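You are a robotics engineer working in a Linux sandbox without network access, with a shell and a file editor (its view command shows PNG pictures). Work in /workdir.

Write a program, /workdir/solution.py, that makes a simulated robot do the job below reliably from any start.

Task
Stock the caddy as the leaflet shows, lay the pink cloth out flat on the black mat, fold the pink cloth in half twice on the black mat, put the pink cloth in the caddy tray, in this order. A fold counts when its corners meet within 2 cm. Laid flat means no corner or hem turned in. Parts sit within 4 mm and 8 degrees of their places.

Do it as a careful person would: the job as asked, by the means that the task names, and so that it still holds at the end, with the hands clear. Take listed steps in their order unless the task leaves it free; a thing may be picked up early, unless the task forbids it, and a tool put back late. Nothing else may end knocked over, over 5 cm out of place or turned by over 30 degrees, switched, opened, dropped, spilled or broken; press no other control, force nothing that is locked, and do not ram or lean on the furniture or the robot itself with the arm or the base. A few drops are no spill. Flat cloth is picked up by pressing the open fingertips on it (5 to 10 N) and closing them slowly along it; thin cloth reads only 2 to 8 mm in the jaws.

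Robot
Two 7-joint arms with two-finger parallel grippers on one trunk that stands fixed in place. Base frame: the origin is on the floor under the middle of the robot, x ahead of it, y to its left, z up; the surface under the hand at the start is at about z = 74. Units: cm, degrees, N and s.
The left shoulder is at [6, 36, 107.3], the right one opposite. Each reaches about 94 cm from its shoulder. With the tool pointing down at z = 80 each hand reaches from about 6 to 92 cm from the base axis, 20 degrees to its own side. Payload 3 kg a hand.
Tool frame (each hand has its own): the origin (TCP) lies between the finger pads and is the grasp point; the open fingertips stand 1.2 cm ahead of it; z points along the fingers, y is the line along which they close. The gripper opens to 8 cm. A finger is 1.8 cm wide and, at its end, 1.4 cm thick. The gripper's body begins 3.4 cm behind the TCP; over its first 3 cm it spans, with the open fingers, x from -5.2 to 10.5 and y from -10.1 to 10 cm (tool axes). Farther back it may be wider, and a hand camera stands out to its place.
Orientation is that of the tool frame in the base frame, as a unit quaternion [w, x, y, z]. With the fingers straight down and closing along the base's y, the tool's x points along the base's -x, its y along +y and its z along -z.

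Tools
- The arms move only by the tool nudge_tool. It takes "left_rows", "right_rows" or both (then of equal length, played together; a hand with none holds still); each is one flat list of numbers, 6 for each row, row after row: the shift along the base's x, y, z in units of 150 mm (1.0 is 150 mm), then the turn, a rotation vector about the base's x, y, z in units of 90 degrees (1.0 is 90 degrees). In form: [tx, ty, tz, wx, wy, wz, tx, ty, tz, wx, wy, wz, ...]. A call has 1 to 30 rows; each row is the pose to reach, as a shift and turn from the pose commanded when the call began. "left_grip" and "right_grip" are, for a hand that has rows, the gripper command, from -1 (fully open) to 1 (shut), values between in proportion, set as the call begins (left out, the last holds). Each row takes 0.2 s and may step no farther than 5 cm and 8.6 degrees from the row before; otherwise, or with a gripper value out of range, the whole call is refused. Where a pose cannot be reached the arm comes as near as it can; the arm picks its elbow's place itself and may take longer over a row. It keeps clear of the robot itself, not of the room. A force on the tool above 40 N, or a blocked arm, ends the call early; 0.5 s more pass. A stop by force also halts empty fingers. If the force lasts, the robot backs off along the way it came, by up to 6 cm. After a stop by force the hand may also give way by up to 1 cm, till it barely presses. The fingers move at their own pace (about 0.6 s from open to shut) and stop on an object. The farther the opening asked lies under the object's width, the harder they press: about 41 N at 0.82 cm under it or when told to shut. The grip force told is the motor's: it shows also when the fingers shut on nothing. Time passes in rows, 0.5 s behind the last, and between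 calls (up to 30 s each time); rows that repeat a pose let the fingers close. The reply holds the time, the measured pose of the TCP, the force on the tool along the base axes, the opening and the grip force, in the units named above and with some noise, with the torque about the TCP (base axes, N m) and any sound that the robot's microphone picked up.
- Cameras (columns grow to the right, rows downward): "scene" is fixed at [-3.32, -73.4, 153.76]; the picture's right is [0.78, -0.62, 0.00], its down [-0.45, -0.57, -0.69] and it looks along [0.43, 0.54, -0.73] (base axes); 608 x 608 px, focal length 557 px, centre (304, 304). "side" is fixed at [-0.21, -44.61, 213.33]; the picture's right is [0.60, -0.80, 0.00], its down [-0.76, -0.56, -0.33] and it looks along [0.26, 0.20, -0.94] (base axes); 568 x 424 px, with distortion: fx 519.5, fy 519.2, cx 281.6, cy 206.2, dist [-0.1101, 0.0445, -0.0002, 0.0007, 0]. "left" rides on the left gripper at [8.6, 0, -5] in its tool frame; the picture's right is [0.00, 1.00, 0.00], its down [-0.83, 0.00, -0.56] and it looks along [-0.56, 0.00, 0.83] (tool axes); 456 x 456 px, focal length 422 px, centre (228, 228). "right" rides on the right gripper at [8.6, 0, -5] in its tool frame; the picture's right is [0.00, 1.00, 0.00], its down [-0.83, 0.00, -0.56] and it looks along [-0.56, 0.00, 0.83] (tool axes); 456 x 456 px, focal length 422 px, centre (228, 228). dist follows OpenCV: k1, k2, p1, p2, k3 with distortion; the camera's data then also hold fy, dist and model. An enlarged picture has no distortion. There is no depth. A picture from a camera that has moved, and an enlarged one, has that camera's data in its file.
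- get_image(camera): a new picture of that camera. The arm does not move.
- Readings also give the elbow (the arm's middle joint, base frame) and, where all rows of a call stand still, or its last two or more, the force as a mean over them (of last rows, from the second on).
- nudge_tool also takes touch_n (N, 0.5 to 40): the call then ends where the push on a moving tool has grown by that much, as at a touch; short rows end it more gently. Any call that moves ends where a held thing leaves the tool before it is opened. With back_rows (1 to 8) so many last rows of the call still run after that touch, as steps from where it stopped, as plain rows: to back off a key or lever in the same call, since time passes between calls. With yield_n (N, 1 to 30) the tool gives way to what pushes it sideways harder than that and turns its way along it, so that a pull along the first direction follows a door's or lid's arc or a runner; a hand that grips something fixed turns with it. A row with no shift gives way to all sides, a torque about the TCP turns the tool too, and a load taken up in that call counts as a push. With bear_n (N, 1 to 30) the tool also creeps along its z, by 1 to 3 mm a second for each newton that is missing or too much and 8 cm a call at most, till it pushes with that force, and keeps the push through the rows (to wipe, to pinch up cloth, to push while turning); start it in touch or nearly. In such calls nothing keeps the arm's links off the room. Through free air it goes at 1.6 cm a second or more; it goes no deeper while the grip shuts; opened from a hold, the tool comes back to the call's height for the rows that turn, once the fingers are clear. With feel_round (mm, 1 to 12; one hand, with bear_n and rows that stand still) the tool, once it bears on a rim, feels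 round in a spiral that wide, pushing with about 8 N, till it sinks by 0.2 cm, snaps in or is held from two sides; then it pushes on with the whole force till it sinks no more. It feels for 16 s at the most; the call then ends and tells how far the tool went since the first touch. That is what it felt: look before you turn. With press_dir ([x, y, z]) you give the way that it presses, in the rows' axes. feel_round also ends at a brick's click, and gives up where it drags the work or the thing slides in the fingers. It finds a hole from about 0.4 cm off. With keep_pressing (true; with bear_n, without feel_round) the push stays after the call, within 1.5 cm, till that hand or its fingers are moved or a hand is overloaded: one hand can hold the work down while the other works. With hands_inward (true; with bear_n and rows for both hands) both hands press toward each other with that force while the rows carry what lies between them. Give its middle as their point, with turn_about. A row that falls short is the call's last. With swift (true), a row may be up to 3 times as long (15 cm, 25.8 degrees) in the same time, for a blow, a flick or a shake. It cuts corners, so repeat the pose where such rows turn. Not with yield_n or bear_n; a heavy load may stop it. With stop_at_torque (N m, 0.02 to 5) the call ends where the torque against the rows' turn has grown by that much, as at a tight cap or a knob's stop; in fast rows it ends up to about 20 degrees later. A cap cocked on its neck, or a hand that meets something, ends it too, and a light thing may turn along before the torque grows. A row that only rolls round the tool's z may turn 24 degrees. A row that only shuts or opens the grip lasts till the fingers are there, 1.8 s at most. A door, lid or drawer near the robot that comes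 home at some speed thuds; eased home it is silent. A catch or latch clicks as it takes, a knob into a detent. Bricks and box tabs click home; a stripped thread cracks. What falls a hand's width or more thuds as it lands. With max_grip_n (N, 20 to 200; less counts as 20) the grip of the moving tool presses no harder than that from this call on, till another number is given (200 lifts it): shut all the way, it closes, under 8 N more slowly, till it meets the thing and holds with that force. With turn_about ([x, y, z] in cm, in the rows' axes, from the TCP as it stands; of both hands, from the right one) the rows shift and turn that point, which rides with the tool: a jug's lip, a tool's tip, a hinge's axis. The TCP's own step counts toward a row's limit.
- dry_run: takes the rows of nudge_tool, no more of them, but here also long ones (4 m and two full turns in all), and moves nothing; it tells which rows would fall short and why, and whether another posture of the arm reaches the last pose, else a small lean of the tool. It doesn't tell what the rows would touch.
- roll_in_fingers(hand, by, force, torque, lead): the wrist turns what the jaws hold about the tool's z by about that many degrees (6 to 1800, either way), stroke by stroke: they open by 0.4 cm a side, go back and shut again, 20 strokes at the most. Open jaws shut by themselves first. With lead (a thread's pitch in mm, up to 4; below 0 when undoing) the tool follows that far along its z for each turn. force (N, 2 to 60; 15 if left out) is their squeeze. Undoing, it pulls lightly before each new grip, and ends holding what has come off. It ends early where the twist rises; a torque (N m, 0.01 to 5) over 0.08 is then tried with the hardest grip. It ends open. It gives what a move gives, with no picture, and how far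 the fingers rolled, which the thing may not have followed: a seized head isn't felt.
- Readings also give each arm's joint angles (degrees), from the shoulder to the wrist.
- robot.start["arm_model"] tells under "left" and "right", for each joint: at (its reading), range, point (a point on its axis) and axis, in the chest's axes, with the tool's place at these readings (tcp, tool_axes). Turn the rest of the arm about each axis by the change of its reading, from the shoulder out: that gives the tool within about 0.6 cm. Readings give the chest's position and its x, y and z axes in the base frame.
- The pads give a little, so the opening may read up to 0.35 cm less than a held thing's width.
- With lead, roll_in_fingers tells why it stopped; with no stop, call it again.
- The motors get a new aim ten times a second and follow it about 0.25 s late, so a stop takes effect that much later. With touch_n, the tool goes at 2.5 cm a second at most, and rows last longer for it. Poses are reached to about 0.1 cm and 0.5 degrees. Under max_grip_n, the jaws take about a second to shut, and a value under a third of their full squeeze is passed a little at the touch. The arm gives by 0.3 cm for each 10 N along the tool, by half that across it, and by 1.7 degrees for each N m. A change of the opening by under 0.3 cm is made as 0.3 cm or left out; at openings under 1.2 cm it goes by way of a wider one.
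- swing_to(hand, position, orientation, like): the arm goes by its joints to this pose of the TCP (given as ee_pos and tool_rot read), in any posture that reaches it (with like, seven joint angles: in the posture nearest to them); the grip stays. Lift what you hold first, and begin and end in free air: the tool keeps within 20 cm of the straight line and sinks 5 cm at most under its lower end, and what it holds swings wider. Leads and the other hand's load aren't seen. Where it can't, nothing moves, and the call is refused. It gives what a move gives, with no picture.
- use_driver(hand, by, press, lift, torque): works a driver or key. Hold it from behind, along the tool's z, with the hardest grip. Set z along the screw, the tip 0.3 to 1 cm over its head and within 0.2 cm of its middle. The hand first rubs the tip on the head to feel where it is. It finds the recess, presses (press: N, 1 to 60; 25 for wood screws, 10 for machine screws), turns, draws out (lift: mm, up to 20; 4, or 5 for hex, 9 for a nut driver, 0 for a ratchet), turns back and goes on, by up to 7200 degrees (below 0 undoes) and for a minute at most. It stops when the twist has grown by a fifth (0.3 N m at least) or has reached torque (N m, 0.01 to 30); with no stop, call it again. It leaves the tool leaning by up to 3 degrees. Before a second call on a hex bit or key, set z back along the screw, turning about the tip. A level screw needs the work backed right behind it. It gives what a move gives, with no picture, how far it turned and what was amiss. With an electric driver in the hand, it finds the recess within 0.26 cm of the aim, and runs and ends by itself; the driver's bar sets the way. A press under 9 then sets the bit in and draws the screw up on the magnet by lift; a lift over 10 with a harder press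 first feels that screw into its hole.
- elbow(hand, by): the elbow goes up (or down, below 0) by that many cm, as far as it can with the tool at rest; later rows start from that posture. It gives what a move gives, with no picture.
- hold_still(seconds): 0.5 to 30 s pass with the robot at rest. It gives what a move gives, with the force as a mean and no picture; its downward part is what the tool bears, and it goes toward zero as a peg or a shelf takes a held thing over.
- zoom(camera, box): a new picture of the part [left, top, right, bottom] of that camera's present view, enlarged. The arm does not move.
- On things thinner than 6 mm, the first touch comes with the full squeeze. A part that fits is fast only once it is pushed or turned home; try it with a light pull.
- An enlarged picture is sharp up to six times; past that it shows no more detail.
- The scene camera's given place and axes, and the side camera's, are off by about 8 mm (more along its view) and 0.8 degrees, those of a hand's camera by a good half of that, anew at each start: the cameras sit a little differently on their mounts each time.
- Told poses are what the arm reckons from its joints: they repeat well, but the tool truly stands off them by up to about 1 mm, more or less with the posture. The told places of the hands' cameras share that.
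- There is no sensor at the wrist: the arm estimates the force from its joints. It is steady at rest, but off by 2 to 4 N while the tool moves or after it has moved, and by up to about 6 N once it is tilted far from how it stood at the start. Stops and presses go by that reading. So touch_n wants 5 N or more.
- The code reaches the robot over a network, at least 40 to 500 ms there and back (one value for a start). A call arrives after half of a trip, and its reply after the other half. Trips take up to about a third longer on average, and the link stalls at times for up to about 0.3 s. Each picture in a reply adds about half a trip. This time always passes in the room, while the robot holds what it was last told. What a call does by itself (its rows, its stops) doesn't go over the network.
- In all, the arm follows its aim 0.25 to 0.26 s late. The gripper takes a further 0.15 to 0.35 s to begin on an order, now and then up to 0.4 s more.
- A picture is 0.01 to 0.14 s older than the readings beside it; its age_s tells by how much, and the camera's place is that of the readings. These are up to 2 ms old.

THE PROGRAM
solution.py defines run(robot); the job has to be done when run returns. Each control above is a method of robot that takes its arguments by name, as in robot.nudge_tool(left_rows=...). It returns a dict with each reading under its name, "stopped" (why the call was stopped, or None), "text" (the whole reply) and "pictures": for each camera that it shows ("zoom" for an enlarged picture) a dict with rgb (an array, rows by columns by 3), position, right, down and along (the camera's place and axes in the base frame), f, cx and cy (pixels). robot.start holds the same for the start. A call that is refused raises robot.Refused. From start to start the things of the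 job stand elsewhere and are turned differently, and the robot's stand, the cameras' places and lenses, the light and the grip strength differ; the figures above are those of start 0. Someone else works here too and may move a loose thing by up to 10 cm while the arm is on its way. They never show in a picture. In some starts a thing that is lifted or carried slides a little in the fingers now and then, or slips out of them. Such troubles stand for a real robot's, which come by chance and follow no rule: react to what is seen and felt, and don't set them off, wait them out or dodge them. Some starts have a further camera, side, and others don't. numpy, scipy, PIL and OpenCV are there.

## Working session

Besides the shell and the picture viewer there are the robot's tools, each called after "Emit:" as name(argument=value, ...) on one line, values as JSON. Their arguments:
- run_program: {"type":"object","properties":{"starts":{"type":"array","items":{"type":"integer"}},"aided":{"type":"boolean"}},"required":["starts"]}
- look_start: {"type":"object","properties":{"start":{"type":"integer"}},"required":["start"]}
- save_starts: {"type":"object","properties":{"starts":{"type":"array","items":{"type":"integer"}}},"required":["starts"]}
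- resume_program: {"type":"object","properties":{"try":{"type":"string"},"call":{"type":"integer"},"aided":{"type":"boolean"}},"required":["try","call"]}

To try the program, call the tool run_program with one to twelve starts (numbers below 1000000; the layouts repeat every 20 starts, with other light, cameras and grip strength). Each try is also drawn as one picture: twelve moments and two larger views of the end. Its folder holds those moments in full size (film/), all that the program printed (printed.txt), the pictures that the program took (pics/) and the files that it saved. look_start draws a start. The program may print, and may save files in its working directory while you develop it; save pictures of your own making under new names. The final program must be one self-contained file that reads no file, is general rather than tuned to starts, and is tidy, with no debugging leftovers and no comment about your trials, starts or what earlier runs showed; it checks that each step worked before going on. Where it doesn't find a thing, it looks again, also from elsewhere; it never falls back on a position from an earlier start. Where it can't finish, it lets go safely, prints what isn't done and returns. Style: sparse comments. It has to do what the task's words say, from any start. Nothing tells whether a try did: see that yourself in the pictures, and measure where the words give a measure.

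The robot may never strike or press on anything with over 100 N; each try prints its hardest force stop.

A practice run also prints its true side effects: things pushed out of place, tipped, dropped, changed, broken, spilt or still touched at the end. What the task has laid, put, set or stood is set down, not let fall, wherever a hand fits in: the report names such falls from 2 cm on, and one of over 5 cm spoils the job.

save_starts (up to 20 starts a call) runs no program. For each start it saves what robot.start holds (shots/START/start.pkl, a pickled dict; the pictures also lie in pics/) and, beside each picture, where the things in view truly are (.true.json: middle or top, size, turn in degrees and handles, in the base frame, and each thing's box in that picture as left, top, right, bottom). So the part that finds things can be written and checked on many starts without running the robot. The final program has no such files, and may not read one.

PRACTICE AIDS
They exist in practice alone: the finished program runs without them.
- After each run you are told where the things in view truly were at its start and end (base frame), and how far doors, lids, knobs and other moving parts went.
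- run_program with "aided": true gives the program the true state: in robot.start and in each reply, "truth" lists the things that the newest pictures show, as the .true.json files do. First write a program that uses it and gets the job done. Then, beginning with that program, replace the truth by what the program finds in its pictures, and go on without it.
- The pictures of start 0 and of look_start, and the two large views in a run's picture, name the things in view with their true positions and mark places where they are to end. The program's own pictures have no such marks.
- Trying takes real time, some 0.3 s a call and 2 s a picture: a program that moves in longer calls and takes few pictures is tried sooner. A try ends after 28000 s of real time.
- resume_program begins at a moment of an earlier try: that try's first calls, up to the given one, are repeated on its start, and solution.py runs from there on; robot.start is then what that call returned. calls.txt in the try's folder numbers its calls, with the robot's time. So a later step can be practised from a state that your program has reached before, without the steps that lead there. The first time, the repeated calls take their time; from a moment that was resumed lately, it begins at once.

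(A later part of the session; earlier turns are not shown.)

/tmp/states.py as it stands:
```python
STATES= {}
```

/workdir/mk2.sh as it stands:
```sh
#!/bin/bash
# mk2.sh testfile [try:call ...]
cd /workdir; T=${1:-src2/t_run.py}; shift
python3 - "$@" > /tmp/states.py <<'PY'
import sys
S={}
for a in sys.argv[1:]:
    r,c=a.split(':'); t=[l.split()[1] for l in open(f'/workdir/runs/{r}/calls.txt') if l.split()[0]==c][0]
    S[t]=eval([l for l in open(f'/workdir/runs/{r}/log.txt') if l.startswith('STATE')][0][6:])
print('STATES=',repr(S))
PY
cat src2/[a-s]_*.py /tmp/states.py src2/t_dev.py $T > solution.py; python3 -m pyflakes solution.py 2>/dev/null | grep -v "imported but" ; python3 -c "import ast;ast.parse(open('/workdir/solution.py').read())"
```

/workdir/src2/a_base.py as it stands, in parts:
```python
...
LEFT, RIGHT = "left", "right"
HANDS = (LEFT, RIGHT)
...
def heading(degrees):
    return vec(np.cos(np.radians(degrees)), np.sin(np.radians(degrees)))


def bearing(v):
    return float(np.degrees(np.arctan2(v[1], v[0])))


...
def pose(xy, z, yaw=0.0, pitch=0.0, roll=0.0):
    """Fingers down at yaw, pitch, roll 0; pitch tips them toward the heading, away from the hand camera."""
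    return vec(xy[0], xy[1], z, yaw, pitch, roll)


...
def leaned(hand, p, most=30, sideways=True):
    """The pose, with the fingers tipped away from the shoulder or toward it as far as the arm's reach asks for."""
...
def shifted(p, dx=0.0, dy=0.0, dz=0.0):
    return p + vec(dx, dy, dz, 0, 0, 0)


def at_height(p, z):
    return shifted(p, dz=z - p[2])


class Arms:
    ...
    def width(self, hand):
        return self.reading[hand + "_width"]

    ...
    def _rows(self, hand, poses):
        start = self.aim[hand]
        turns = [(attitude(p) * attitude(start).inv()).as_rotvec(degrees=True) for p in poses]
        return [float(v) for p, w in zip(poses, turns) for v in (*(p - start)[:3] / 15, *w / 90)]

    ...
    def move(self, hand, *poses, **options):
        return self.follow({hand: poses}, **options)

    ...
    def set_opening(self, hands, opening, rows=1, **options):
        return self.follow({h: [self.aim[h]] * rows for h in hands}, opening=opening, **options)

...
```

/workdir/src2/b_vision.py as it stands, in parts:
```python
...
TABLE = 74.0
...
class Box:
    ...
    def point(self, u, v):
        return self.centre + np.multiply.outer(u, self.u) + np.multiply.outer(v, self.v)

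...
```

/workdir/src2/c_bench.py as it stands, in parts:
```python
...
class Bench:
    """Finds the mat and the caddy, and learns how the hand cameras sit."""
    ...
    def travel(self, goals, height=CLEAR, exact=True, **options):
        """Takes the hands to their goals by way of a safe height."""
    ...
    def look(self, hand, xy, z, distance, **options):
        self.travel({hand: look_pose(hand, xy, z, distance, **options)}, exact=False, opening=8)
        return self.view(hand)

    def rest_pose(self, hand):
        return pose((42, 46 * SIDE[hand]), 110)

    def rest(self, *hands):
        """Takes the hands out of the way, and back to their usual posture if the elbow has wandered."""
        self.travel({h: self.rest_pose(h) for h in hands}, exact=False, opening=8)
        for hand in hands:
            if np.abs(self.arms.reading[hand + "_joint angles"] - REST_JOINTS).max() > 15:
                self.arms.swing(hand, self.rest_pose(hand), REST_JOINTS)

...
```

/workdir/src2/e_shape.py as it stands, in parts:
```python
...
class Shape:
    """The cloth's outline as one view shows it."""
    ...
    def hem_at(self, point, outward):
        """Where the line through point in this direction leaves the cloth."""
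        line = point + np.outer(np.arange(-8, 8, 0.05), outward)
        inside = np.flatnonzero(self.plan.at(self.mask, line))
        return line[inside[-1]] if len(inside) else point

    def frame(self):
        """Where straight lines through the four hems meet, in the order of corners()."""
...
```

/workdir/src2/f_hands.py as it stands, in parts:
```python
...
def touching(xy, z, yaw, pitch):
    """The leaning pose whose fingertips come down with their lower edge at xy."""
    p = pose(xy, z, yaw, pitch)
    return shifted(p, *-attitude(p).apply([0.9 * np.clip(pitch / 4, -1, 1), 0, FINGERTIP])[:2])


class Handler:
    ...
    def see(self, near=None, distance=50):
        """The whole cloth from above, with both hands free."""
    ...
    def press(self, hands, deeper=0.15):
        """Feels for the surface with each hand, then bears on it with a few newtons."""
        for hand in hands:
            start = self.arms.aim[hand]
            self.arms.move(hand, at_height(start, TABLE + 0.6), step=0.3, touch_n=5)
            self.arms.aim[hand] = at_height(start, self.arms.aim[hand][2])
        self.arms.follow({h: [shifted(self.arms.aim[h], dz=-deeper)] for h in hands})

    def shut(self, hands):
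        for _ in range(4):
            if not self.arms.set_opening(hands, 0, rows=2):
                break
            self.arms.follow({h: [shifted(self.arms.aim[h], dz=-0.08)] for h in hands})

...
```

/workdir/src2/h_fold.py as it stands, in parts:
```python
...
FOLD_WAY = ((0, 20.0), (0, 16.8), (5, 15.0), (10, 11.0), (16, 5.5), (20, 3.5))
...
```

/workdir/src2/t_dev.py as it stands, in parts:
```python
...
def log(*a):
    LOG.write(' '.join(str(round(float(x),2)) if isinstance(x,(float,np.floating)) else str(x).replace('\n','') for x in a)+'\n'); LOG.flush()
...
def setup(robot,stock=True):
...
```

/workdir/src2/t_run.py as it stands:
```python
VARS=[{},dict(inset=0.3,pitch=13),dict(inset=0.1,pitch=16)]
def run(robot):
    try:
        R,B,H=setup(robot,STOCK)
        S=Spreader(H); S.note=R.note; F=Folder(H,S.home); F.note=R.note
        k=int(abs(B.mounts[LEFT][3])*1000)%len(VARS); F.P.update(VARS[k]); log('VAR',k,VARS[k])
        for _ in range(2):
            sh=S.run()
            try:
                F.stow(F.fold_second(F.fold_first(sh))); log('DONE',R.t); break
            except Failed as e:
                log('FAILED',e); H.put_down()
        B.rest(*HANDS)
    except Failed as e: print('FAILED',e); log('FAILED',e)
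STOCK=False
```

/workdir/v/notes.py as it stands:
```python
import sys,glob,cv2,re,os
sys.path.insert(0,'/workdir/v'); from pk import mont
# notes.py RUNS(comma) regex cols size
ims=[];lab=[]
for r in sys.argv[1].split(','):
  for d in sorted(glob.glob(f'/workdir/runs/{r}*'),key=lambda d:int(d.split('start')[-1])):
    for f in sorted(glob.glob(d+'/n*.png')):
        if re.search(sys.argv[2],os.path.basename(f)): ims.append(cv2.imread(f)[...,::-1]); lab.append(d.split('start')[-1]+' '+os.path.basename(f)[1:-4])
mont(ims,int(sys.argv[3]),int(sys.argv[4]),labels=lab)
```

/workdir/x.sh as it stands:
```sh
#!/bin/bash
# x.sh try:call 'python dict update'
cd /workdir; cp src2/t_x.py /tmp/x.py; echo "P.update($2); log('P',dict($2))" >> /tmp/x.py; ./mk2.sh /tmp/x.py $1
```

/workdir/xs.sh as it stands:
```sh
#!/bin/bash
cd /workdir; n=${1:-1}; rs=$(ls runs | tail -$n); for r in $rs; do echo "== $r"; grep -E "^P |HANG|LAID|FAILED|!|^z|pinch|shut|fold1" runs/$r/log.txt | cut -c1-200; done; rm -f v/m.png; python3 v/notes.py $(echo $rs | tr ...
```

```bash
cd /workdir; ./xs.sh 1 "inside|shut|level" 4 300; cp v/m.png v/m1.png; cp src2/t_x.py src2/t_x_fin.py; cat > src2/t_air.py <<'E'
def run(robot):
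    B=Bench(robot); A=B.arms; B.rest(*HANDS)
    for (x,y) in ((53,-23),(53,-13),(48,-8),(68,12)):
      for name,s,e,pr in (('-u',min(12,77-x),max(-15,37-x),10),('-u0',min(12,77-x),max(-15,37-x),0),('+u',max(35-x,-19),min(8,72-x),10)):
        d=np.sign(e-s); way=[(s+d*r,z) for r,z in FOLD_WAY]+[(e,2.7)]
        P={RIGHT:[pose((x,y-4),91,90,18),pose((x,y-4),75.7,90,18),pose((x,y-7),78.7,90,4),pose((x,y-7),78.7,90,4),pose((x,y-7),88,90,pr)]+[leaned(RIGHT,pose((x+r,y-4.5),74+z,90,pr)) for r,z in way],
           LEFT:[B.rest_pose(LEFT),B.rest_pose(LEFT),pose((x,y+12),91,-90,8),pose((x,y+5.7),77,-90,8),pose((x,y+5.7),88,-90,8)]+[leaned(LEFT,pose((x+r,y+8.2),74+z,-90,8)) for r,z in way]}
        try: t=robot.dry_run(left_rows=A._rows(LEFT,P[LEFT]),right_rows=A._rows(RIGHT,P[RIGHT]))['text']
        except Exception as ex: t=str(ex)
        print(x,y,name,t.split('time:')[0][:420])
E
./mk2.sh src2/t_air.py
```

```text
== 081_start9
P {'lz': 3.1, 'lo': 4.5, 'inset': 0.45, 'seq': ((2, 2.5, 6), (3.5, 3, 4)), 'end': 4}
[2] 306 fold1 area 0.509 | ([[38.9, 15.2, 74.4], [39.0, 15.5, 74.5], [68.3, 15.5, 75.4], [67.7, 15.3, 74.4]], 0.52, 75.5, [1.2, 29.4])
   pinch {'right': ([53.7, 2.0, 75.8, 89.7, 18.0, 0.0], 0.19)}
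[19] 344 shut 0.95 0.19 | ([[42.1, 12.6, 74.4], [42.5, 12.4, 74.6], [65.1, 13.0, 75.1], [66.1, 13.4, 74.4]], 0.43, 78.5, [1.3, 24.0])
z dist 12.21
LAID [[  2.9  -1.4  -4.5   3. ] [-12.7   8.2   8.5  -4.1] [ -0.8  -0.4   0.5   0.7]] (0.39, 77.4, [8.7, 22.5])
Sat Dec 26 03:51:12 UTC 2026
```

Emit:
run_program(starts=[7], aided=true)

```text
start 7: the program ran to its end; ended at 7 s after 13 calls; force stops 0; side effects: none; picture: runs/082_start7/film.png
truly, at the start (base frame, cm): spray bottle middle [34.4, -26.8, 79.7], turned -9.0 degrees; glue stick middle [31.8, -38.9, 78.6], turned 83.0 degrees; oil dropper middle [36.5, -38.6, 78.4], turned -107.0 degrees; tube of nozzle needles middle [32.3, -21.9, 78.3], turned -80.0 degrees; pink cloth middle [48.8, 38.3, 75.7], its own corners [[38.3, 36.5, 74.1], [47.2, 38.8, 74.1], [59.4, 48.2, 74.6], [45.0, 32.3, 74.2]], 21% lying open; black mat top [48.2, 2.0, 74.3], turned -90.0 degrees; caddy tray top [49.7, -34.5, 74.7], turned -90.0 degrees; cleaning caddy middle [49.7, -31.8, 75.6], turned -90.0 degrees
truly, at the end (base frame, cm): spray bottle middle [34.4, -26.8, 79.7], turned -9.0 degrees; glue stick middle [31.8, -38.9, 78.6], turned 83.0 degrees; oil dropper middle [36.5, -38.6, 78.4], turned -107.0 degrees; tube of nozzle needles middle [32.3, -21.9, 78.3], turned -80.0 degrees; pink cloth middle [48.8, 38.3, 75.7], its own corners [[38.3, 36.5, 74.1], [47.2, 38.8, 74.1], [59.4, 48.2, 74.6], [45.0, 32.3, 74.2]], 21% lying open; black mat top [48.2, 2.0, 74.3], turned -90.0 degrees; caddy tray top [49.7, -34.5, 74.7], turned -90.0 degrees; cleaning caddy middle [49.7, -31.8, 75.6], turned -90.0 degrees
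53 -23 -u left hand would fall short: row 4, 5, 10, 11 (row 4: the arm would meet the other arm; short by 6.6 cm and 0.0 degrees; another posture of the arm reaches the last pose)
53 -23 -u0 left hand would fall short: row 4, 5 (row 4: the arm would meet the other arm; short by 6.6 cm and 0.0 degrees; another posture of the arm reaches the last pose)
53 -23 +u left hand would fall short: row 4, 5, 10 (row 4: the arm would meet the other arm; short by 6.6 cm and 0.0 degrees; another posture of the arm reaches the last pose)
53 -13 -u left hand would fall short: row 12 (row 12: the arm would meet the other arm; short by 4.1 cm and 0.0 degrees; another posture of the arm reaches the last pose)
53 -13 -u0 every row is in reach
53 -13 +u every row is in reach
48 -8 -u every row is in reach
48 -8 -u0 every row is in reach
48 -8 +u every row is in reach
68 12 -u every row is in reach
68 12 -u0 every row is in reach
68 12 +u every row is in reach
```

View /workdir/v/m1.png

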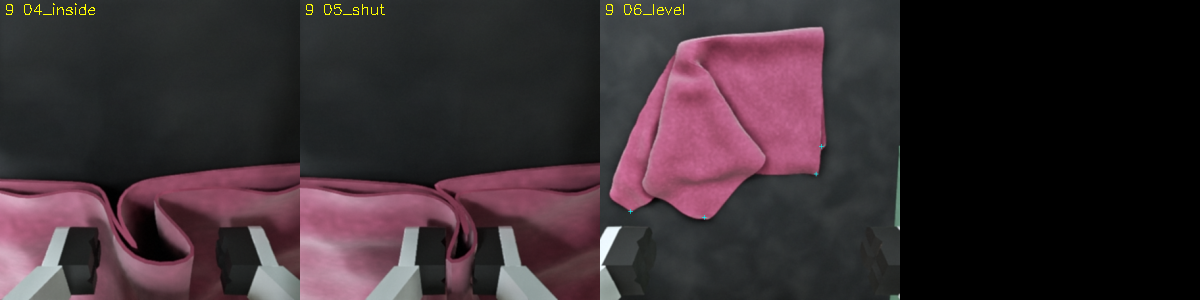

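```bash
cd /workdir
cat > src2/t_air.py <<'E'
import re
def run(robot):
    B=Bench(robot); A=B.arms; B.rest(*HANDS)
    for (x,y) in ((53,-23),(53,-13),(48,-8),(58,-13),(68,12)):
     for sv in (0,6):
      for name,s,e in (('-u',min(12,77-x),max(-11,41-x)),('+u',max(35-x,-19),min(8,72-x))):
       res=[]
       for p0,p1,pr,pl in ((10,0,0,18),(10,0,6,18),(18,4,4,18),(18,4,12,18),(14,6,12,14),(18,10,16,20)):
        yy=y+sv; d=np.sign(e-s); way=[(s+d*r,z) for r,z in FOLD_WAY]+[(e,2.7)]; g=12.6
        P={RIGHT:[pose((x,yy-5),91,90,p0),pose((x,yy-5),75.7,90,p0),pose((x,yy-8.5),78.7,90,p1),pose((x,yy-8.5),78.7,90,p1),pose((x,yy-8.5),88,90,pr)]+[leaned(RIGHT,pose((x+r,yy-4.5),74+z,90,pr)) for r,z in way],
           LEFT:[B.rest_pose(LEFT),B.rest_pose(LEFT),pose((x,yy+12),91,-90,pl),pose((x,yy-8.5+g),77,-90,pl),pose((x,yy-8.5+g),88,-90,pl)]+[leaned(LEFT,pose((x+r,yy-4.5+g),74+z,-90,pl)) for r,z in way]}
        try: t=robot.dry_run(left_rows=A._rows(LEFT,P[LEFT]),right_rows=A._rows(RIGHT,P[RIGHT]))['text']
        except Exception as ex: t=str(ex)
        res.append('ok' if 'every row' in t else ';'.join(h[0]+r.replace(' ','') for h,r in re.findall(r'(left|right) hand would fall short: row ([\d, ]+)',t)) or t[:50])
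       print(x,y,sv,name,res)
E
./mk2.sh src2/t_air.py
```

```text
(no output)
```

Emit:
run_program(starts=[7], aided=true)

```text
start 7: the program ran to its end; ended at 41 s after 121 calls; force stops 0; side effects: none; picture: runs/083_start7/film.png
truly, at the start (base frame, cm): spray bottle middle [34.4, -26.8, 79.7], turned -9.0 degrees; glue stick middle [31.8, -38.9, 78.6], turned 83.0 degrees; oil dropper middle [36.5, -38.6, 78.4], turned -107.0 degrees; tube of nozzle needles middle [32.3, -21.9, 78.3], turned -80.0 degrees; pink cloth middle [48.8, 38.3, 75.7], its own corners [[38.3, 36.5, 74.1], [47.2, 38.8, 74.1], [59.4, 48.2, 74.6], [45.0, 32.3, 74.2]], 21% lying open; black mat top [48.2, 2.0, 74.3], turned -90.0 degrees; caddy tray top [49.7, -34.5, 74.7], turned -90.0 degrees; cleaning caddy middle [49.7, -31.8, 75.6], turned -90.0 degrees
truly, at the end (base frame, cm): spray bottle middle [34.4, -26.8, 79.7], turned -9.0 degrees; glue stick middle [31.8, -38.9, 78.6], turned 83.0 degrees; oil dropper middle [36.5, -38.6, 78.4], turned -107.0 degrees; tube of nozzle needles middle [32.3, -21.9, 78.3], turned -80.0 degrees; pink cloth middle [48.8, 38.3, 75.7], its own corners [[38.3, 36.5, 74.1], [47.2, 38.8, 74.1], [59.4, 48.2, 74.6], [45.0, 32.3, 74.2]], 21% lying open; black mat top [48.2, 2.0, 74.3], turned -90.0 degrees; caddy tray top [49.7, -34.5, 74.7], turned -90.0 degrees; cleaning caddy middle [49.7, -31.8, 75.6], turned -90.0 degrees
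53 -23 0 -u ['ok', 'ok', 'l12', 'ok', 'ok', 'ok']
53 -23 0 +u ['ok', 'ok', 'ok', 'ok', 'ok', 'ok']
53 -23 6 -u ['ok', 'ok', 'ok', 'ok', 'ok', 'ok']
53 -23 6 +u ['ok', 'ok', 'ok', 'ok', 'ok', 'ok']
53 -13 0 -u ['ok', 'ok', 'ok', 'ok', 'ok', 'ok']
53 -13 0 +u ['ok', 'ok', 'ok', 'ok', 'ok', 'ok']
53 -13 6 -u ['ok', 'ok', 'ok', 'ok', 'ok', 'ok']
53 -13 6 +u ['ok', 'ok', 'ok', 'ok', 'ok', 'ok']
48 -8 0 -u ['ok', 'ok', 'ok', 'ok', 'ok', 'ok']
48 -8 0 +u ['ok', 'ok', 'ok', 'ok', 'ok', 'ok']
48 -8 6 -u ['ok', 'ok', 'ok', 'ok', 'ok', 'ok']
48 -8 6 +u ['ok', 'ok', 'ok', 'ok', 'ok', 'ok']
58 -13 0 -u ['ok', 'ok', 'ok', 'ok', 'ok', 'ok']
58 -13 0 +u ['ok', 'ok', 'ok', 'ok', 'ok', 'ok']
58 -13 6 -u ['ok', 'ok', 'ok', 'ok', 'ok', 'ok']
58 -13 6 +u ['ok', 'ok', 'ok', 'ok', 'ok', 'ok']
68 12 0 -u ['ok', 'ok', 'ok', 'ok', 'ok', 'ok']
68 12 0 +u ['ok', 'ok', 'ok', 'ok', 'ok', 'ok']
68 12 6 -u ['ok', 'ok', 'ok', 'ok', 'ok', 'ok']
68 12 6 +u ['ok', 'ok', 'ok', 'ok', 'ok', 'ok']
```

```bash
cd /workdir; cat > /tmp/w.py <<'E'
def run(robot):
    R,B,H=setup(robot,False); A=B.arms
    sh=H.see(B.mat.point(0,2),42); B.rest(LEFT)
    a,b,c,d=fr=sh.frame(); yaw=bearing(b-a+c-d)+90; out=heading(yaw); al=heading(yaw-90)
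    for pitch,inset,off in ((10,-0.9,-9),(10,-0.6,9),(10,-0.3,0),(6,-0.9,-9),(10,0,9),(6,-0.5,0),(14,-0.3,-9),(10,0.25,0)):
        B.rest(LEFT); sh=Shape(B.look(RIGHT,B.mat.point(0,2),TABLE,42,above=(7,7))); fr=sh.frame()
        fold=sh.hem_at(fr.mean(0)-7.5*out+off*al,-out)
        g=touching(fold+inset*out,0,yaw,pitch)
        B.travel({RIGHT:at_height(g,TABLE+3.2)},opening=5); H.press([RIGHT]); z=A.aim[RIGHT][2]; H.shut([RIGHT]); A.move(RIGHT,shifted(A.aim[RIGHT],dz=0.9))
        log('z',pitch,inset,off,z,A.width(RIGHT))
        A.move(RIGHT,at_height(A.aim[RIGHT],z+0.05)); A.set_opening([RIGHT],5.5,rows=4); A.move(RIGHT,shifted(A.aim[RIGHT],dz=5))
E
./mk2.sh /tmp/w.py 050_start9:121
```

```text
(no output)
```

Emit:
resume_program(try="050_start9", call=121, aided=true)

```text
start 9: the program ran to its end; ended at 522 s after 93 calls; force stops 2, the hardest at 40 N; side effects: none; picture: runs/084_start9/film.png
truly, at the start (base frame, cm): spray bottle middle [45.2, -51.1, 79.7], turned 44.0 degrees; glue stick middle [40.4, -20.5, 78.6], turned -13.0 degrees; oil dropper middle [38.7, -30.4, 78.4], turned -101.0 degrees; tube of nozzle needles middle [36.0, -20.5, 78.3], turned -120.0 degrees; pink cloth middle [58.5, 40.2, 76.4], its own corners [[49.0, 34.3, 74.1], [60.3, 38.2, 74.1], [64.1, 51.3, 74.1], [58.3, 34.5, 74.8]], 19% lying open; black mat top [53.2, 7.0, 74.3], turned -90.0 degrees; caddy tray top [54.7, -29.5, 74.7], turned -90.0 degrees; cleaning caddy middle [54.7, -26.8, 75.6], turned -90.0 degrees
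truly, at the end (base frame, cm): spray bottle middle [45.2, -51.1, 79.7], turned 44.0 degrees; glue stick middle [40.4, -20.5, 78.6], turned -13.0 degrees; oil dropper middle [38.7, -30.4, 78.4], turned -101.0 degrees; tube of nozzle needles middle [36.0, -20.5, 78.3], turned -120.0 degrees; pink cloth middle [53.0, 7.2, 74.6], its own corners [[38.6, 13.3, 74.4], [38.3, 13.0, 74.4], [67.5, 13.6, 74.9], [67.8, 13.6, 74.4]], 48% lying open; black mat top [53.2, 7.0, 74.3], turned -90.0 degrees; caddy tray top [54.7, -29.5, 74.7], turned -90.0 degrees; cleaning caddy middle [54.7, -26.8, 75.6], turned -90.0 degrees; leaflet middle [87.5, 6.8, 87.3], turned -101.0 degrees
```

```bash
cd /workdir; grep ^z runs/084*/log.txt; ./x.sh 050_start9:121 "lz=3.1,lo=4.5,inset=-0.35,pitch=11,seq=((2,2.5,4),(3.5,3,2)),end=8,lp=16,**{'in':0.7}"
```

```text
z 10 -0.9 -9 75.48 0.02
z 10 -0.6 9 75.5 0.1
z 10 -0.3 0 75.55 0.34
z 6 -0.9 -9 75.54 0.0
z 10 0 9 75.67 0.23
z 6 -0.5 0 75.52 0.36
z 14 -0.3 -9 75.71 0.0
z 10 0.25 0 75.63 0.38
```

Emit:
resume_program(try="050_start9", call=121, aided=true)

```text
start 9: the program ran to its end; ended at 371 s after 27 calls; force stops 0; side effects: none; picture: runs/085_start9/film.png
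truly, at the start (base frame, cm): spray bottle middle [45.2, -51.1, 79.7], turned 44.0 degrees; glue stick middle [40.4, -20.5, 78.6], turned -13.0 degrees; oil dropper middle [38.7, -30.4, 78.4], turned -101.0 degrees; tube of nozzle needles middle [36.0, -20.5, 78.3], turned -120.0 degrees; pink cloth middle [58.5, 40.2, 76.4], its own corners [[49.0, 34.3, 74.1], [60.3, 38.2, 74.1], [64.1, 51.3, 74.1], [58.3, 34.5, 74.8]], 19% lying open; black mat top [53.2, 7.0, 74.3], turned -90.0 degrees; caddy tray top [54.7, -29.5, 74.7], turned -90.0 degrees; cleaning caddy middle [54.7, -26.8, 75.6], turned -90.0 degrees
truly, at the end (base frame, cm): spray bottle middle [45.2, -51.1, 79.7], turned 44.0 degrees; glue stick middle [40.4, -20.5, 78.6], turned -13.0 degrees; oil dropper middle [38.7, -30.4, 78.4], turned -101.0 degrees; tube of nozzle needles middle [36.0, -20.5, 78.3], turned -120.0 degrees; pink cloth middle [47.2, 9.8, 75.1], its own corners [[52.8, 16.8, 74.6], [51.9, 16.3, 74.4], [54.0, 17.8, 74.6], [56.0, 16.1, 74.4]], 27% lying open; black mat top [53.2, 7.0, 74.3], turned -90.0 degrees; caddy tray top [54.7, -29.5, 74.7], turned -90.0 degrees; leaflet middle [87.5, 6.8, 87.3], turned -101.0 degrees; cleaning caddy middle [54.7, -26.8, 75.6], turned -90.0 degrees
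```

```bash
cd /workdir; ./xs.sh 1 "beak3|inside|shut|level" 4 300
```

```text
== 085_start9
P {'lz': 3.1, 'lo': 4.5, 'inset': -0.35, 'pitch': 11, 'seq': ((2, 2.5, 4), (3.5, 3, 2)), 'end': 8, 'lp': 16, 'in': 0.7}
[2] 306 fold1 area 0.510 | ([[38.9, 15.2, 74.4], [39.0, 15.5, 74.5], [68.3, 15.5, 75.4], [67.7, 15.3, 74.4]], 0.52, 75.5, [1.2, 29.4])
   pinch {'right': ([53.6, 1.3, 75.6, 89.6, 11.0, 0.0], 0.29)}
[19] 347 shut 0.4 0.29 | ([[43.2, 12.9, 74.4], [43.9, 13.2, 74.5], [65.3, 12.7, 75.1], [66.4, 12.3, 74.4]], 0.42, 78.5, [1.4, 23.2])
z dist 12.97
LAID [[-1.8  2.3 -0.9  0.3] [-0.4 -0.6  0.1  1.1] [-0.1 -0.1  0.1  0.1]] (0.27, 77.2, [1.6, 4.1])
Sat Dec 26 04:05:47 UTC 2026
```

View /workdir/v/m.png

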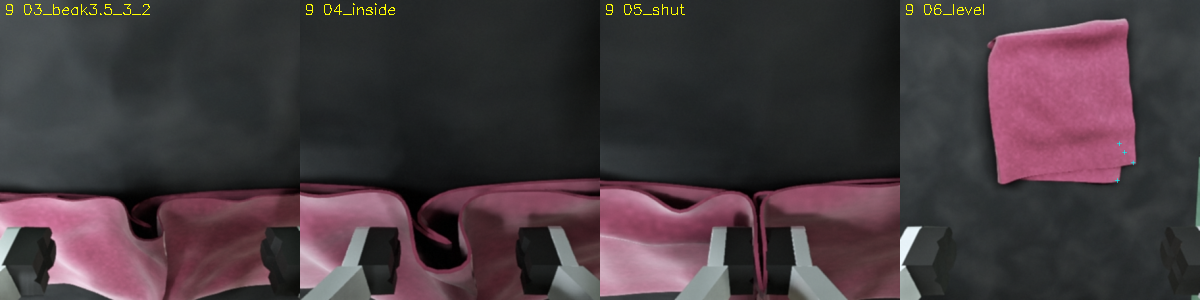

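```bash
cd /workdir; for r in 079 081 085; do grep -E "beak|inside|shut" runs/${r}*/log.txt | cut -c1-200; echo; done; rm -f v/m.png; python3 v/notes.py 081,085 "beak" 6 300
```

```text
[10] 330 beak | ([[39.0, 14.6, 74.4], [39.1, 14.6, 74.6], [68.1, 14.5, 75.1], [68.2, 14.6, 74.4]], 0.49, 76.1, [0.7, 29.2])
[12] 332 beak1_2_10 [ 0.8  0.8  0.8  0.8  0.8 -0.4  0.5  0.7  0.7  0.6  0.6] | ([[39.9, 14.0, 74.4], [40.0, 14.0, 74.6], [67.3, 14.1, 74.9], [67.6, 14.1, 74.4]], 0.47, 77.7, [0.6, 27.7])
[14] 334 beak2.5_2.5_6 [ 1.   0.9  0.8  0.8  0.5 -0.8  0.5  0.6  0.6  0.8  0.8] | ([[40.9, 13.2, 74.4], [41.0, 13.2, 74.6], [66.3, 13.3, 74.9], [66.6, 13.3, 74.4]], 0.45, 78.2, [0.6, 25.7])
[16] 336 beak4_3_4 [1.1 0.9 0.9 0.8 0.7 0.  0.5 0.6 0.7 0.8 0.9] | ([[41.7, 12.2, 74.4], [41.9, 12.2, 74.6], [65.4, 12.3, 74.9], [65.7, 12.3, 74.4]], 0.44, 78.6, [0.6, 24.0])
[19] 341 inside | ([[41.8, 12.2, 74.4], [41.9, 12.2, 74.6], [65.4, 12.2, 74.9], [65.7, 12.3, 74.4]], 0.43, 78.6, [0.6, 23.9])
[21] 344 shut 0.46 0.34 | ([[42.1, 12.2, 74.4], [42.1, 12.2, 74.6], [65.1, 12.3, 75.0], [65.4, 12.3, 74.4]], 0.42, 78.6, [0.7, 23.3])

[10] 331 beak | ([[39.0, 14.6, 74.4], [39.3, 14.4, 74.6], [68.0, 14.7, 75.3], [68.1, 14.9, 74.4]], 0.48, 76.2, [0.9, 29.1])
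[12] 334 beak2_2.5_6 [ 1.1  1.1  1.   0.9  0.8  0.6  0.  -0.9  0.2  0.4  0.4] | ([[40.4, 13.3, 74.4], [40.7, 13.1, 74.7], [66.2, 13.9, 75.1], [67.2, 14.2, 74.4]], 0.46, 78.0, [1.3, 26.8])
[14] 336 beak3.5_3_4 [ 1.4  1.2  1.1  1.   0.8  0.6  0.2 -0.5  0.4  0.5  0.5] | ([[41.2, 12.3, 74.4], [41.6, 12.0, 74.7], [65.1, 13.0, 75.1], [66.1, 13.4, 74.4]], 0.44, 78.5, [1.3, 24.9])
[17] 341 inside | ([[41.2, 12.3, 74.4], [41.6, 12.0, 74.7], [65.1, 13.0, 75.1], [66.1, 13.4, 74.4]], 0.44, 78.5, [1.3, 24.9])
[19] 344 shut 0.95 0.19 | ([[42.1, 12.6, 74.4], [42.5, 12.4, 74.6], [65.1, 13.0, 75.1], [66.1, 13.4, 74.4]], 0.43, 78.5, [1.3, 24.0])

[10] 334 beak | ([[39.1, 14.3, 74.4], [39.2, 14.5, 74.5], [68.1, 14.6, 75.0], [68.1, 14.7, 74.4]], 0.48, 76.0, [0.6, 29.0])
[12] 337 beak2_2.5_4 [0.7 0.6 0.6 0.5 0.4 0.3 0.  0.  0.4 0.4 0.4] | ([[40.4, 13.3, 74.4], [40.6, 13.3, 74.6], [66.8, 13.3, 74.9], [67.2, 13.4, 74.4]], 0.47, 78.0, [0.6, 26.8])
[14] 339 beak3.5_3_2 [ 0.8  0.7  0.6  0.5  0.4  0.2 -0.5 -0.8  0.2  0.4  0.5] | ([[41.2, 12.3, 74.4], [41.3, 12.3, 74.6], [66.0, 12.2, 74.9], [66.4, 12.3, 74.4]], 0.44, 78.5, [0.6, 25.2])
[17] 345 inside | ([[41.2, 12.3, 74.4], [41.4, 12.3, 74.6], [66.0, 12.2, 74.9], [66.4, 12.3, 74.4]], 0.44, 78.5, [0.6, 25.2])
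[19] 347 shut 0.4 0.29 | ([[43.2, 12.9, 74.4], [43.9, 13.2, 74.5], [65.3, 12.7, 75.1], [66.4, 12.3, 74.4]], 0.42, 78.5, [1.4, 23.2])
```

View /workdir/v/m.png

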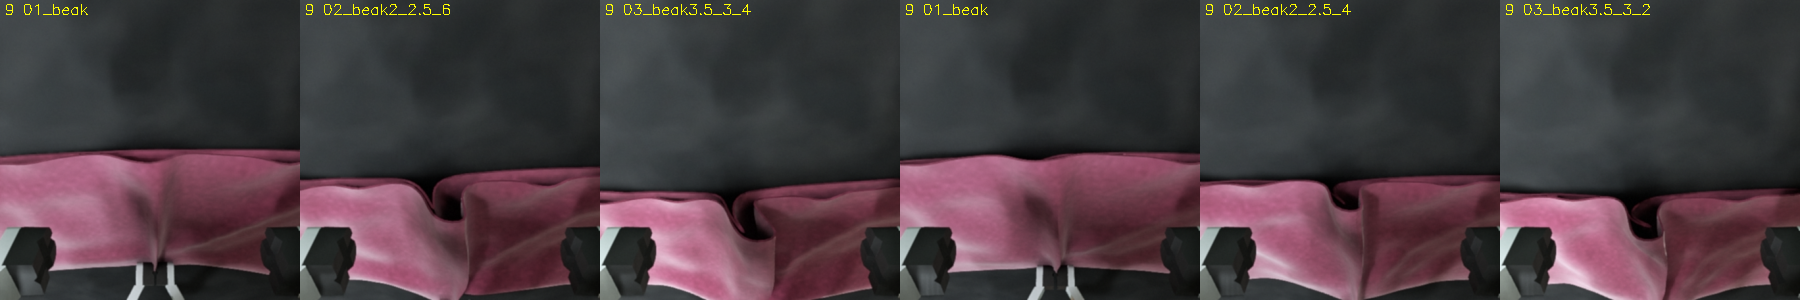

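```bash
cd /workdir; wc -l src2/*.py; cat mk2.sh x.sh xs.sh; cat src2/a_base.py
```

```text
  198 src2/a_base.py
  261 src2/b_vision.py
  107 src2/c_bench.py
  128 src2/d_stock.py
  110 src2/e_shape.py
  183 src2/f_hands.py
  155 src2/g_spread.py
  154 src2/h_fold.py
   15 src2/t_air.py
   41 src2/t_data.py
   68 src2/t_dev.py
    7 src2/t_pile.py
   15 src2/t_run.py
   16 src2/t_stock.py
   32 src2/t_x.py
   32 src2/t_x_fin.py
   39 src2/t_x_fold.py
   35 src2/t_x_stow.py
 1596 total
#!/bin/bash
# mk2.sh testfile [try:call ...]
cd /workdir; T=${1:-src2/t_run.py}; shift
python3 - "$@" > /tmp/states.py <<'PY'
import sys
S={}
for a in sys.argv[1:]:
    r,c=a.split(':'); t=[l.split()[1] for l in open(f'/workdir/runs/{r}/calls.txt') if l.split()[0]==c][0]
    S[t]=eval([l for l in open(f'/workdir/runs/{r}/log.txt') if l.startswith('STATE')][0][6:])
print('STATES=',repr(S))
PY
cat src2/[a-s]_*.py /tmp/states.py src2/t_dev.py $T > solution.py; python3 -m pyflakes solution.py 2>/dev/null | grep -v "imported but" ; python3 -c "import ast;ast.parse(open('/workdir/solution.py').read())"
#!/bin/bash
# x.sh try:call 'python dict update'
cd /workdir; cp src2/t_x.py /tmp/x.py; echo "P.update($2); log('P',dict($2))" >> /tmp/x.py; ./mk2.sh /tmp/x.py $1
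#!/bin/bash
cd /workdir; n=${1:-1}; rs=$(ls runs | tail -$n); for r in $rs; do echo "== $r"; grep -E "^P |HANG|LAID|FAILED|!|^z|pinch|shut|fold1" runs/$r/log.txt | cut -c1-200; done; rm -f v/m.png; python3 v/notes.py $(echo $rs | tr ' ' ',') "${2:-inside|down|shut|level|hang|side}" ${3:-6} ${4:-300}; date
"""Stocks the caddy, lays the pink cloth flat, folds it twice and puts it in the tray. Units: cm, degrees, N."""
from collections import namedtuple

import cv2
import numpy as np
from scipy import ndimage, optimize
from scipy.spatial.transform import Rotation

LEFT, RIGHT = "left", "right"
HANDS = (LEFT, RIGHT)
SIDE = {LEFT: 1, RIGHT: -1}
OTHER = {LEFT: RIGHT, RIGHT: LEFT}
SHOULDER = {LEFT: np.array([6.0, 36.0, 107.3]), RIGHT: np.array([6.0, -36.0, 107.3])}
TOOL_DOWN = Rotation.from_quat([0, 1, 0, 0])
CAMERA_IN_TOOL = np.array([8.6, 0.0, -5.0])
CAMERA_TILT = 34.2
FINGERTIP = 1.2


class Failed(Exception):
    """A step did not work."""


def vec(*values):
    return np.array(values, float)


def norm(v):
    return float(np.linalg.norm(v))


def unit(v):
    return np.asarray(v, float) / max(norm(v), 1e-9)


def heading(degrees):
    return vec(np.cos(np.radians(degrees)), np.sin(np.radians(degrees)))


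def bearing(v):
    return float(np.degrees(np.arctan2(v[1], v[0])))


def wrap(angle, period=360.0):
    return (angle + period / 2) % period - period / 2


def cross(a, b):
    return a[..., 0] * b[..., 1] - a[..., 1] * b[..., 0]


def pose(xy, z, yaw=0.0, pitch=0.0, roll=0.0):
    """Fingers down at yaw, pitch, roll 0; pitch tips them toward the heading, away from the hand camera."""
    return vec(xy[0], xy[1], z, yaw, pitch, roll)


def attitude(p):
    return Rotation.from_euler("ZYX", [p[3], -p[4], p[5]], degrees=True) * TOOL_DOWN


def stretch_of(hand, p):
    """How far the wrist is from the shoulder in this pose."""
    fingers = attitude(p).apply([0, 0, 1])
    flange = p[:3] - 20.7 * fingers - SHOULDER[hand]
    axial = flange @ fingers
    return float(np.hypot(axial, norm(flange - axial * fingers) - 8.8))


def leaned(hand, p, most=30, sideways=True):
    """The pose, with the fingers tipped away from the shoulder or toward it as far as the arm's reach asks for."""
    outward = heading(bearing(p[:2] - SHOULDER[hand][:2]) - p[3]) * (1 if stretch_of(hand, p) > 45 else -1)
    outward = outward if sideways else vec(np.sign(outward[0]), 0)
    for lean in range(0, most + 1, 2):
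        tipped = p + vec(0, 0, 0, 0, *outward * lean)
        if 25 < stretch_of(hand, tipped) < 69.5:
            break
    return tipped


def look_pose(hand, xy, z, distance, yaw=0.0, above=(0, 8)):
    """A pose whose camera looks at (xy, z) from this distance, as steeply as the arm's reach allows.

    above: how many degrees over the picture's middle the spot may show, at least and at most."""
    outward = bearing(xy - SHOULDER[hand][:2])
    for tilt in range(above[0], 56, 4):
        back = max(0, tilt - above[1])
        for turn in (yaw,) if back < 10 else (yaw, outward):
            p = pose(xy - heading(turn) * distance * heading(back)[1], z + distance * heading(back)[0], turn, tilt - CAMERA_TILT)
            p[:3] -= attitude(p).apply(CAMERA_IN_TOOL)
            if stretch_of(hand, p) < 68.5:
                return p
    return p


def shifted(p, dx=0.0, dy=0.0, dz=0.0):
    return p + vec(dx, dy, dz, 0, 0, 0)


def at_height(p, z):
    return shifted(p, dz=z - p[2])


class Arms:
    """Moves the hands along straight paths through absolute poses."""

    def __init__(self, robot):
        self.robot = robot
        self.reading = robot.start
        self.aim = {h: self.measured(h, 0.0) for h in HANDS}

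    def measured(self, hand, near_yaw=None):
        w, x, y, z = self.reading[hand + "_tool_rot"]
        yaw, pitch, roll = (Rotation.from_quat([x, y, z, w]) * TOOL_DOWN.inv()).as_euler("ZYX", degrees=True)
        near_yaw = self.aim[hand][3] if near_yaw is None else near_yaw
        return vec(*self.reading[hand + "_ee_pos"], near_yaw + wrap(yaw - near_yaw), -pitch, roll)

    def width(self, hand):
        return self.reading[hand + "_width"]

    def force(self, hand):
        return vec(*self.reading[hand + "_contact_force"])

    def _samples(self, paths, step, turn):
        rows = {h: [] for h in paths}
        last = {h: self.aim[h] for h in paths}
        for goals in zip(*paths.values()):
            goals = dict(zip(paths, goals))
            n = max(max(norm((goals[h] - last[h])[:3]) / step, norm((goals[h] - last[h])[3:]) / turn) for h in paths)
            n = max(1, int(np.ceil(n - 1e-6)))
            for h in paths:
                rows[h] += [last[h] + (goals[h] - last[h]) * k / n for k in range(1, n + 1)]
            last = goals
        return rows

    def _rows(self, hand, poses):
        start = self.aim[hand]
        turns = [(attitude(p) * attitude(start).inv()).as_rotvec(degrees=True) for p in poses]
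        return [float(v) for p, w in zip(poses, turns) for v in (*(p - start)[:3] / 15, *w / 90)]

    def follow(self, paths, step=4.5, turn=7.5, opening=None, **options):
        """Plays one list of poses per hand together. Returns why it stopped, or None."""
        rows = self._samples(paths, step, turn)
        total, done = len(next(iter(rows.values()))), 0
        while done < total:
            count = min(30, total - done, int(165 / turn))
            call = dict(options)
            for h in paths:
                call[h + "_rows"] = self._rows(h, rows[h][done:done + count])
                if opening is not None:
                    call[h + "_grip"] = float(np.clip(1 - opening / 4, -1, 1))
            self.reading = self.robot.nudge_tool(**call)
            done += count
            stopped = self.reading["stopped"]
            for h in paths:
                self.aim[h] = rows[h][done - 1]
                now = self.measured(h)
                off = max(norm((now - self.aim[h])[:3]), norm((now - self.aim[h])[3:]) / 5)
                if stopped or off > 0.4 or "bear_n" in options:
                    self.aim[h] = now
                if off > 1.5 and not stopped and "bear_n" not in options:
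                    stopped = "out of reach"
            if stopped:
                return stopped
        return None

    def move(self, hand, *poses, **options):
        return self.follow({hand: poses}, **options)

    def swing(self, hand, p, joints):
        x, y, z, w = attitude(p).as_quat()
        try:
            self.reading = self.robot.swing_to(hand=hand, position=p[:3].tolist(), orientation=[w, x, y, z],
                                               like=joints.tolist())
            self.aim[hand] = self.measured(hand, p[3])
        except self.robot.Refused as refusal:
            print(f"the {hand} arm keeps its posture: {refusal}")

    def raise_elbow(self, hand):
        try:
            self.reading = self.robot.elbow(hand=hand, by=20)
        except self.robot.Refused as refusal:
            print(f"the {hand} elbow stays where it is: {refusal}")

    def set_opening(self, hands, opening, rows=1, **options):
        return self.follow({h: [self.aim[h]] * rows for h in hands}, opening=opening, **options)

    def wait(self, seconds):
        self.reading = self.robot.hold_still(seconds=seconds)

    def picture(self, camera):
        return self.robot.get_image(camera=camera)["pictures"][camera]

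    def settle(self, hand):
        """Takes out what the hand stands off its aim, in free air."""
        goal = self.aim[hand]
        if norm((self.measured(hand) - goal)[:2]) > 0.06:
            self.aim[hand] = self.measured(hand)
            self.move(hand, shifted(goal, dz=0.4), goal)
```

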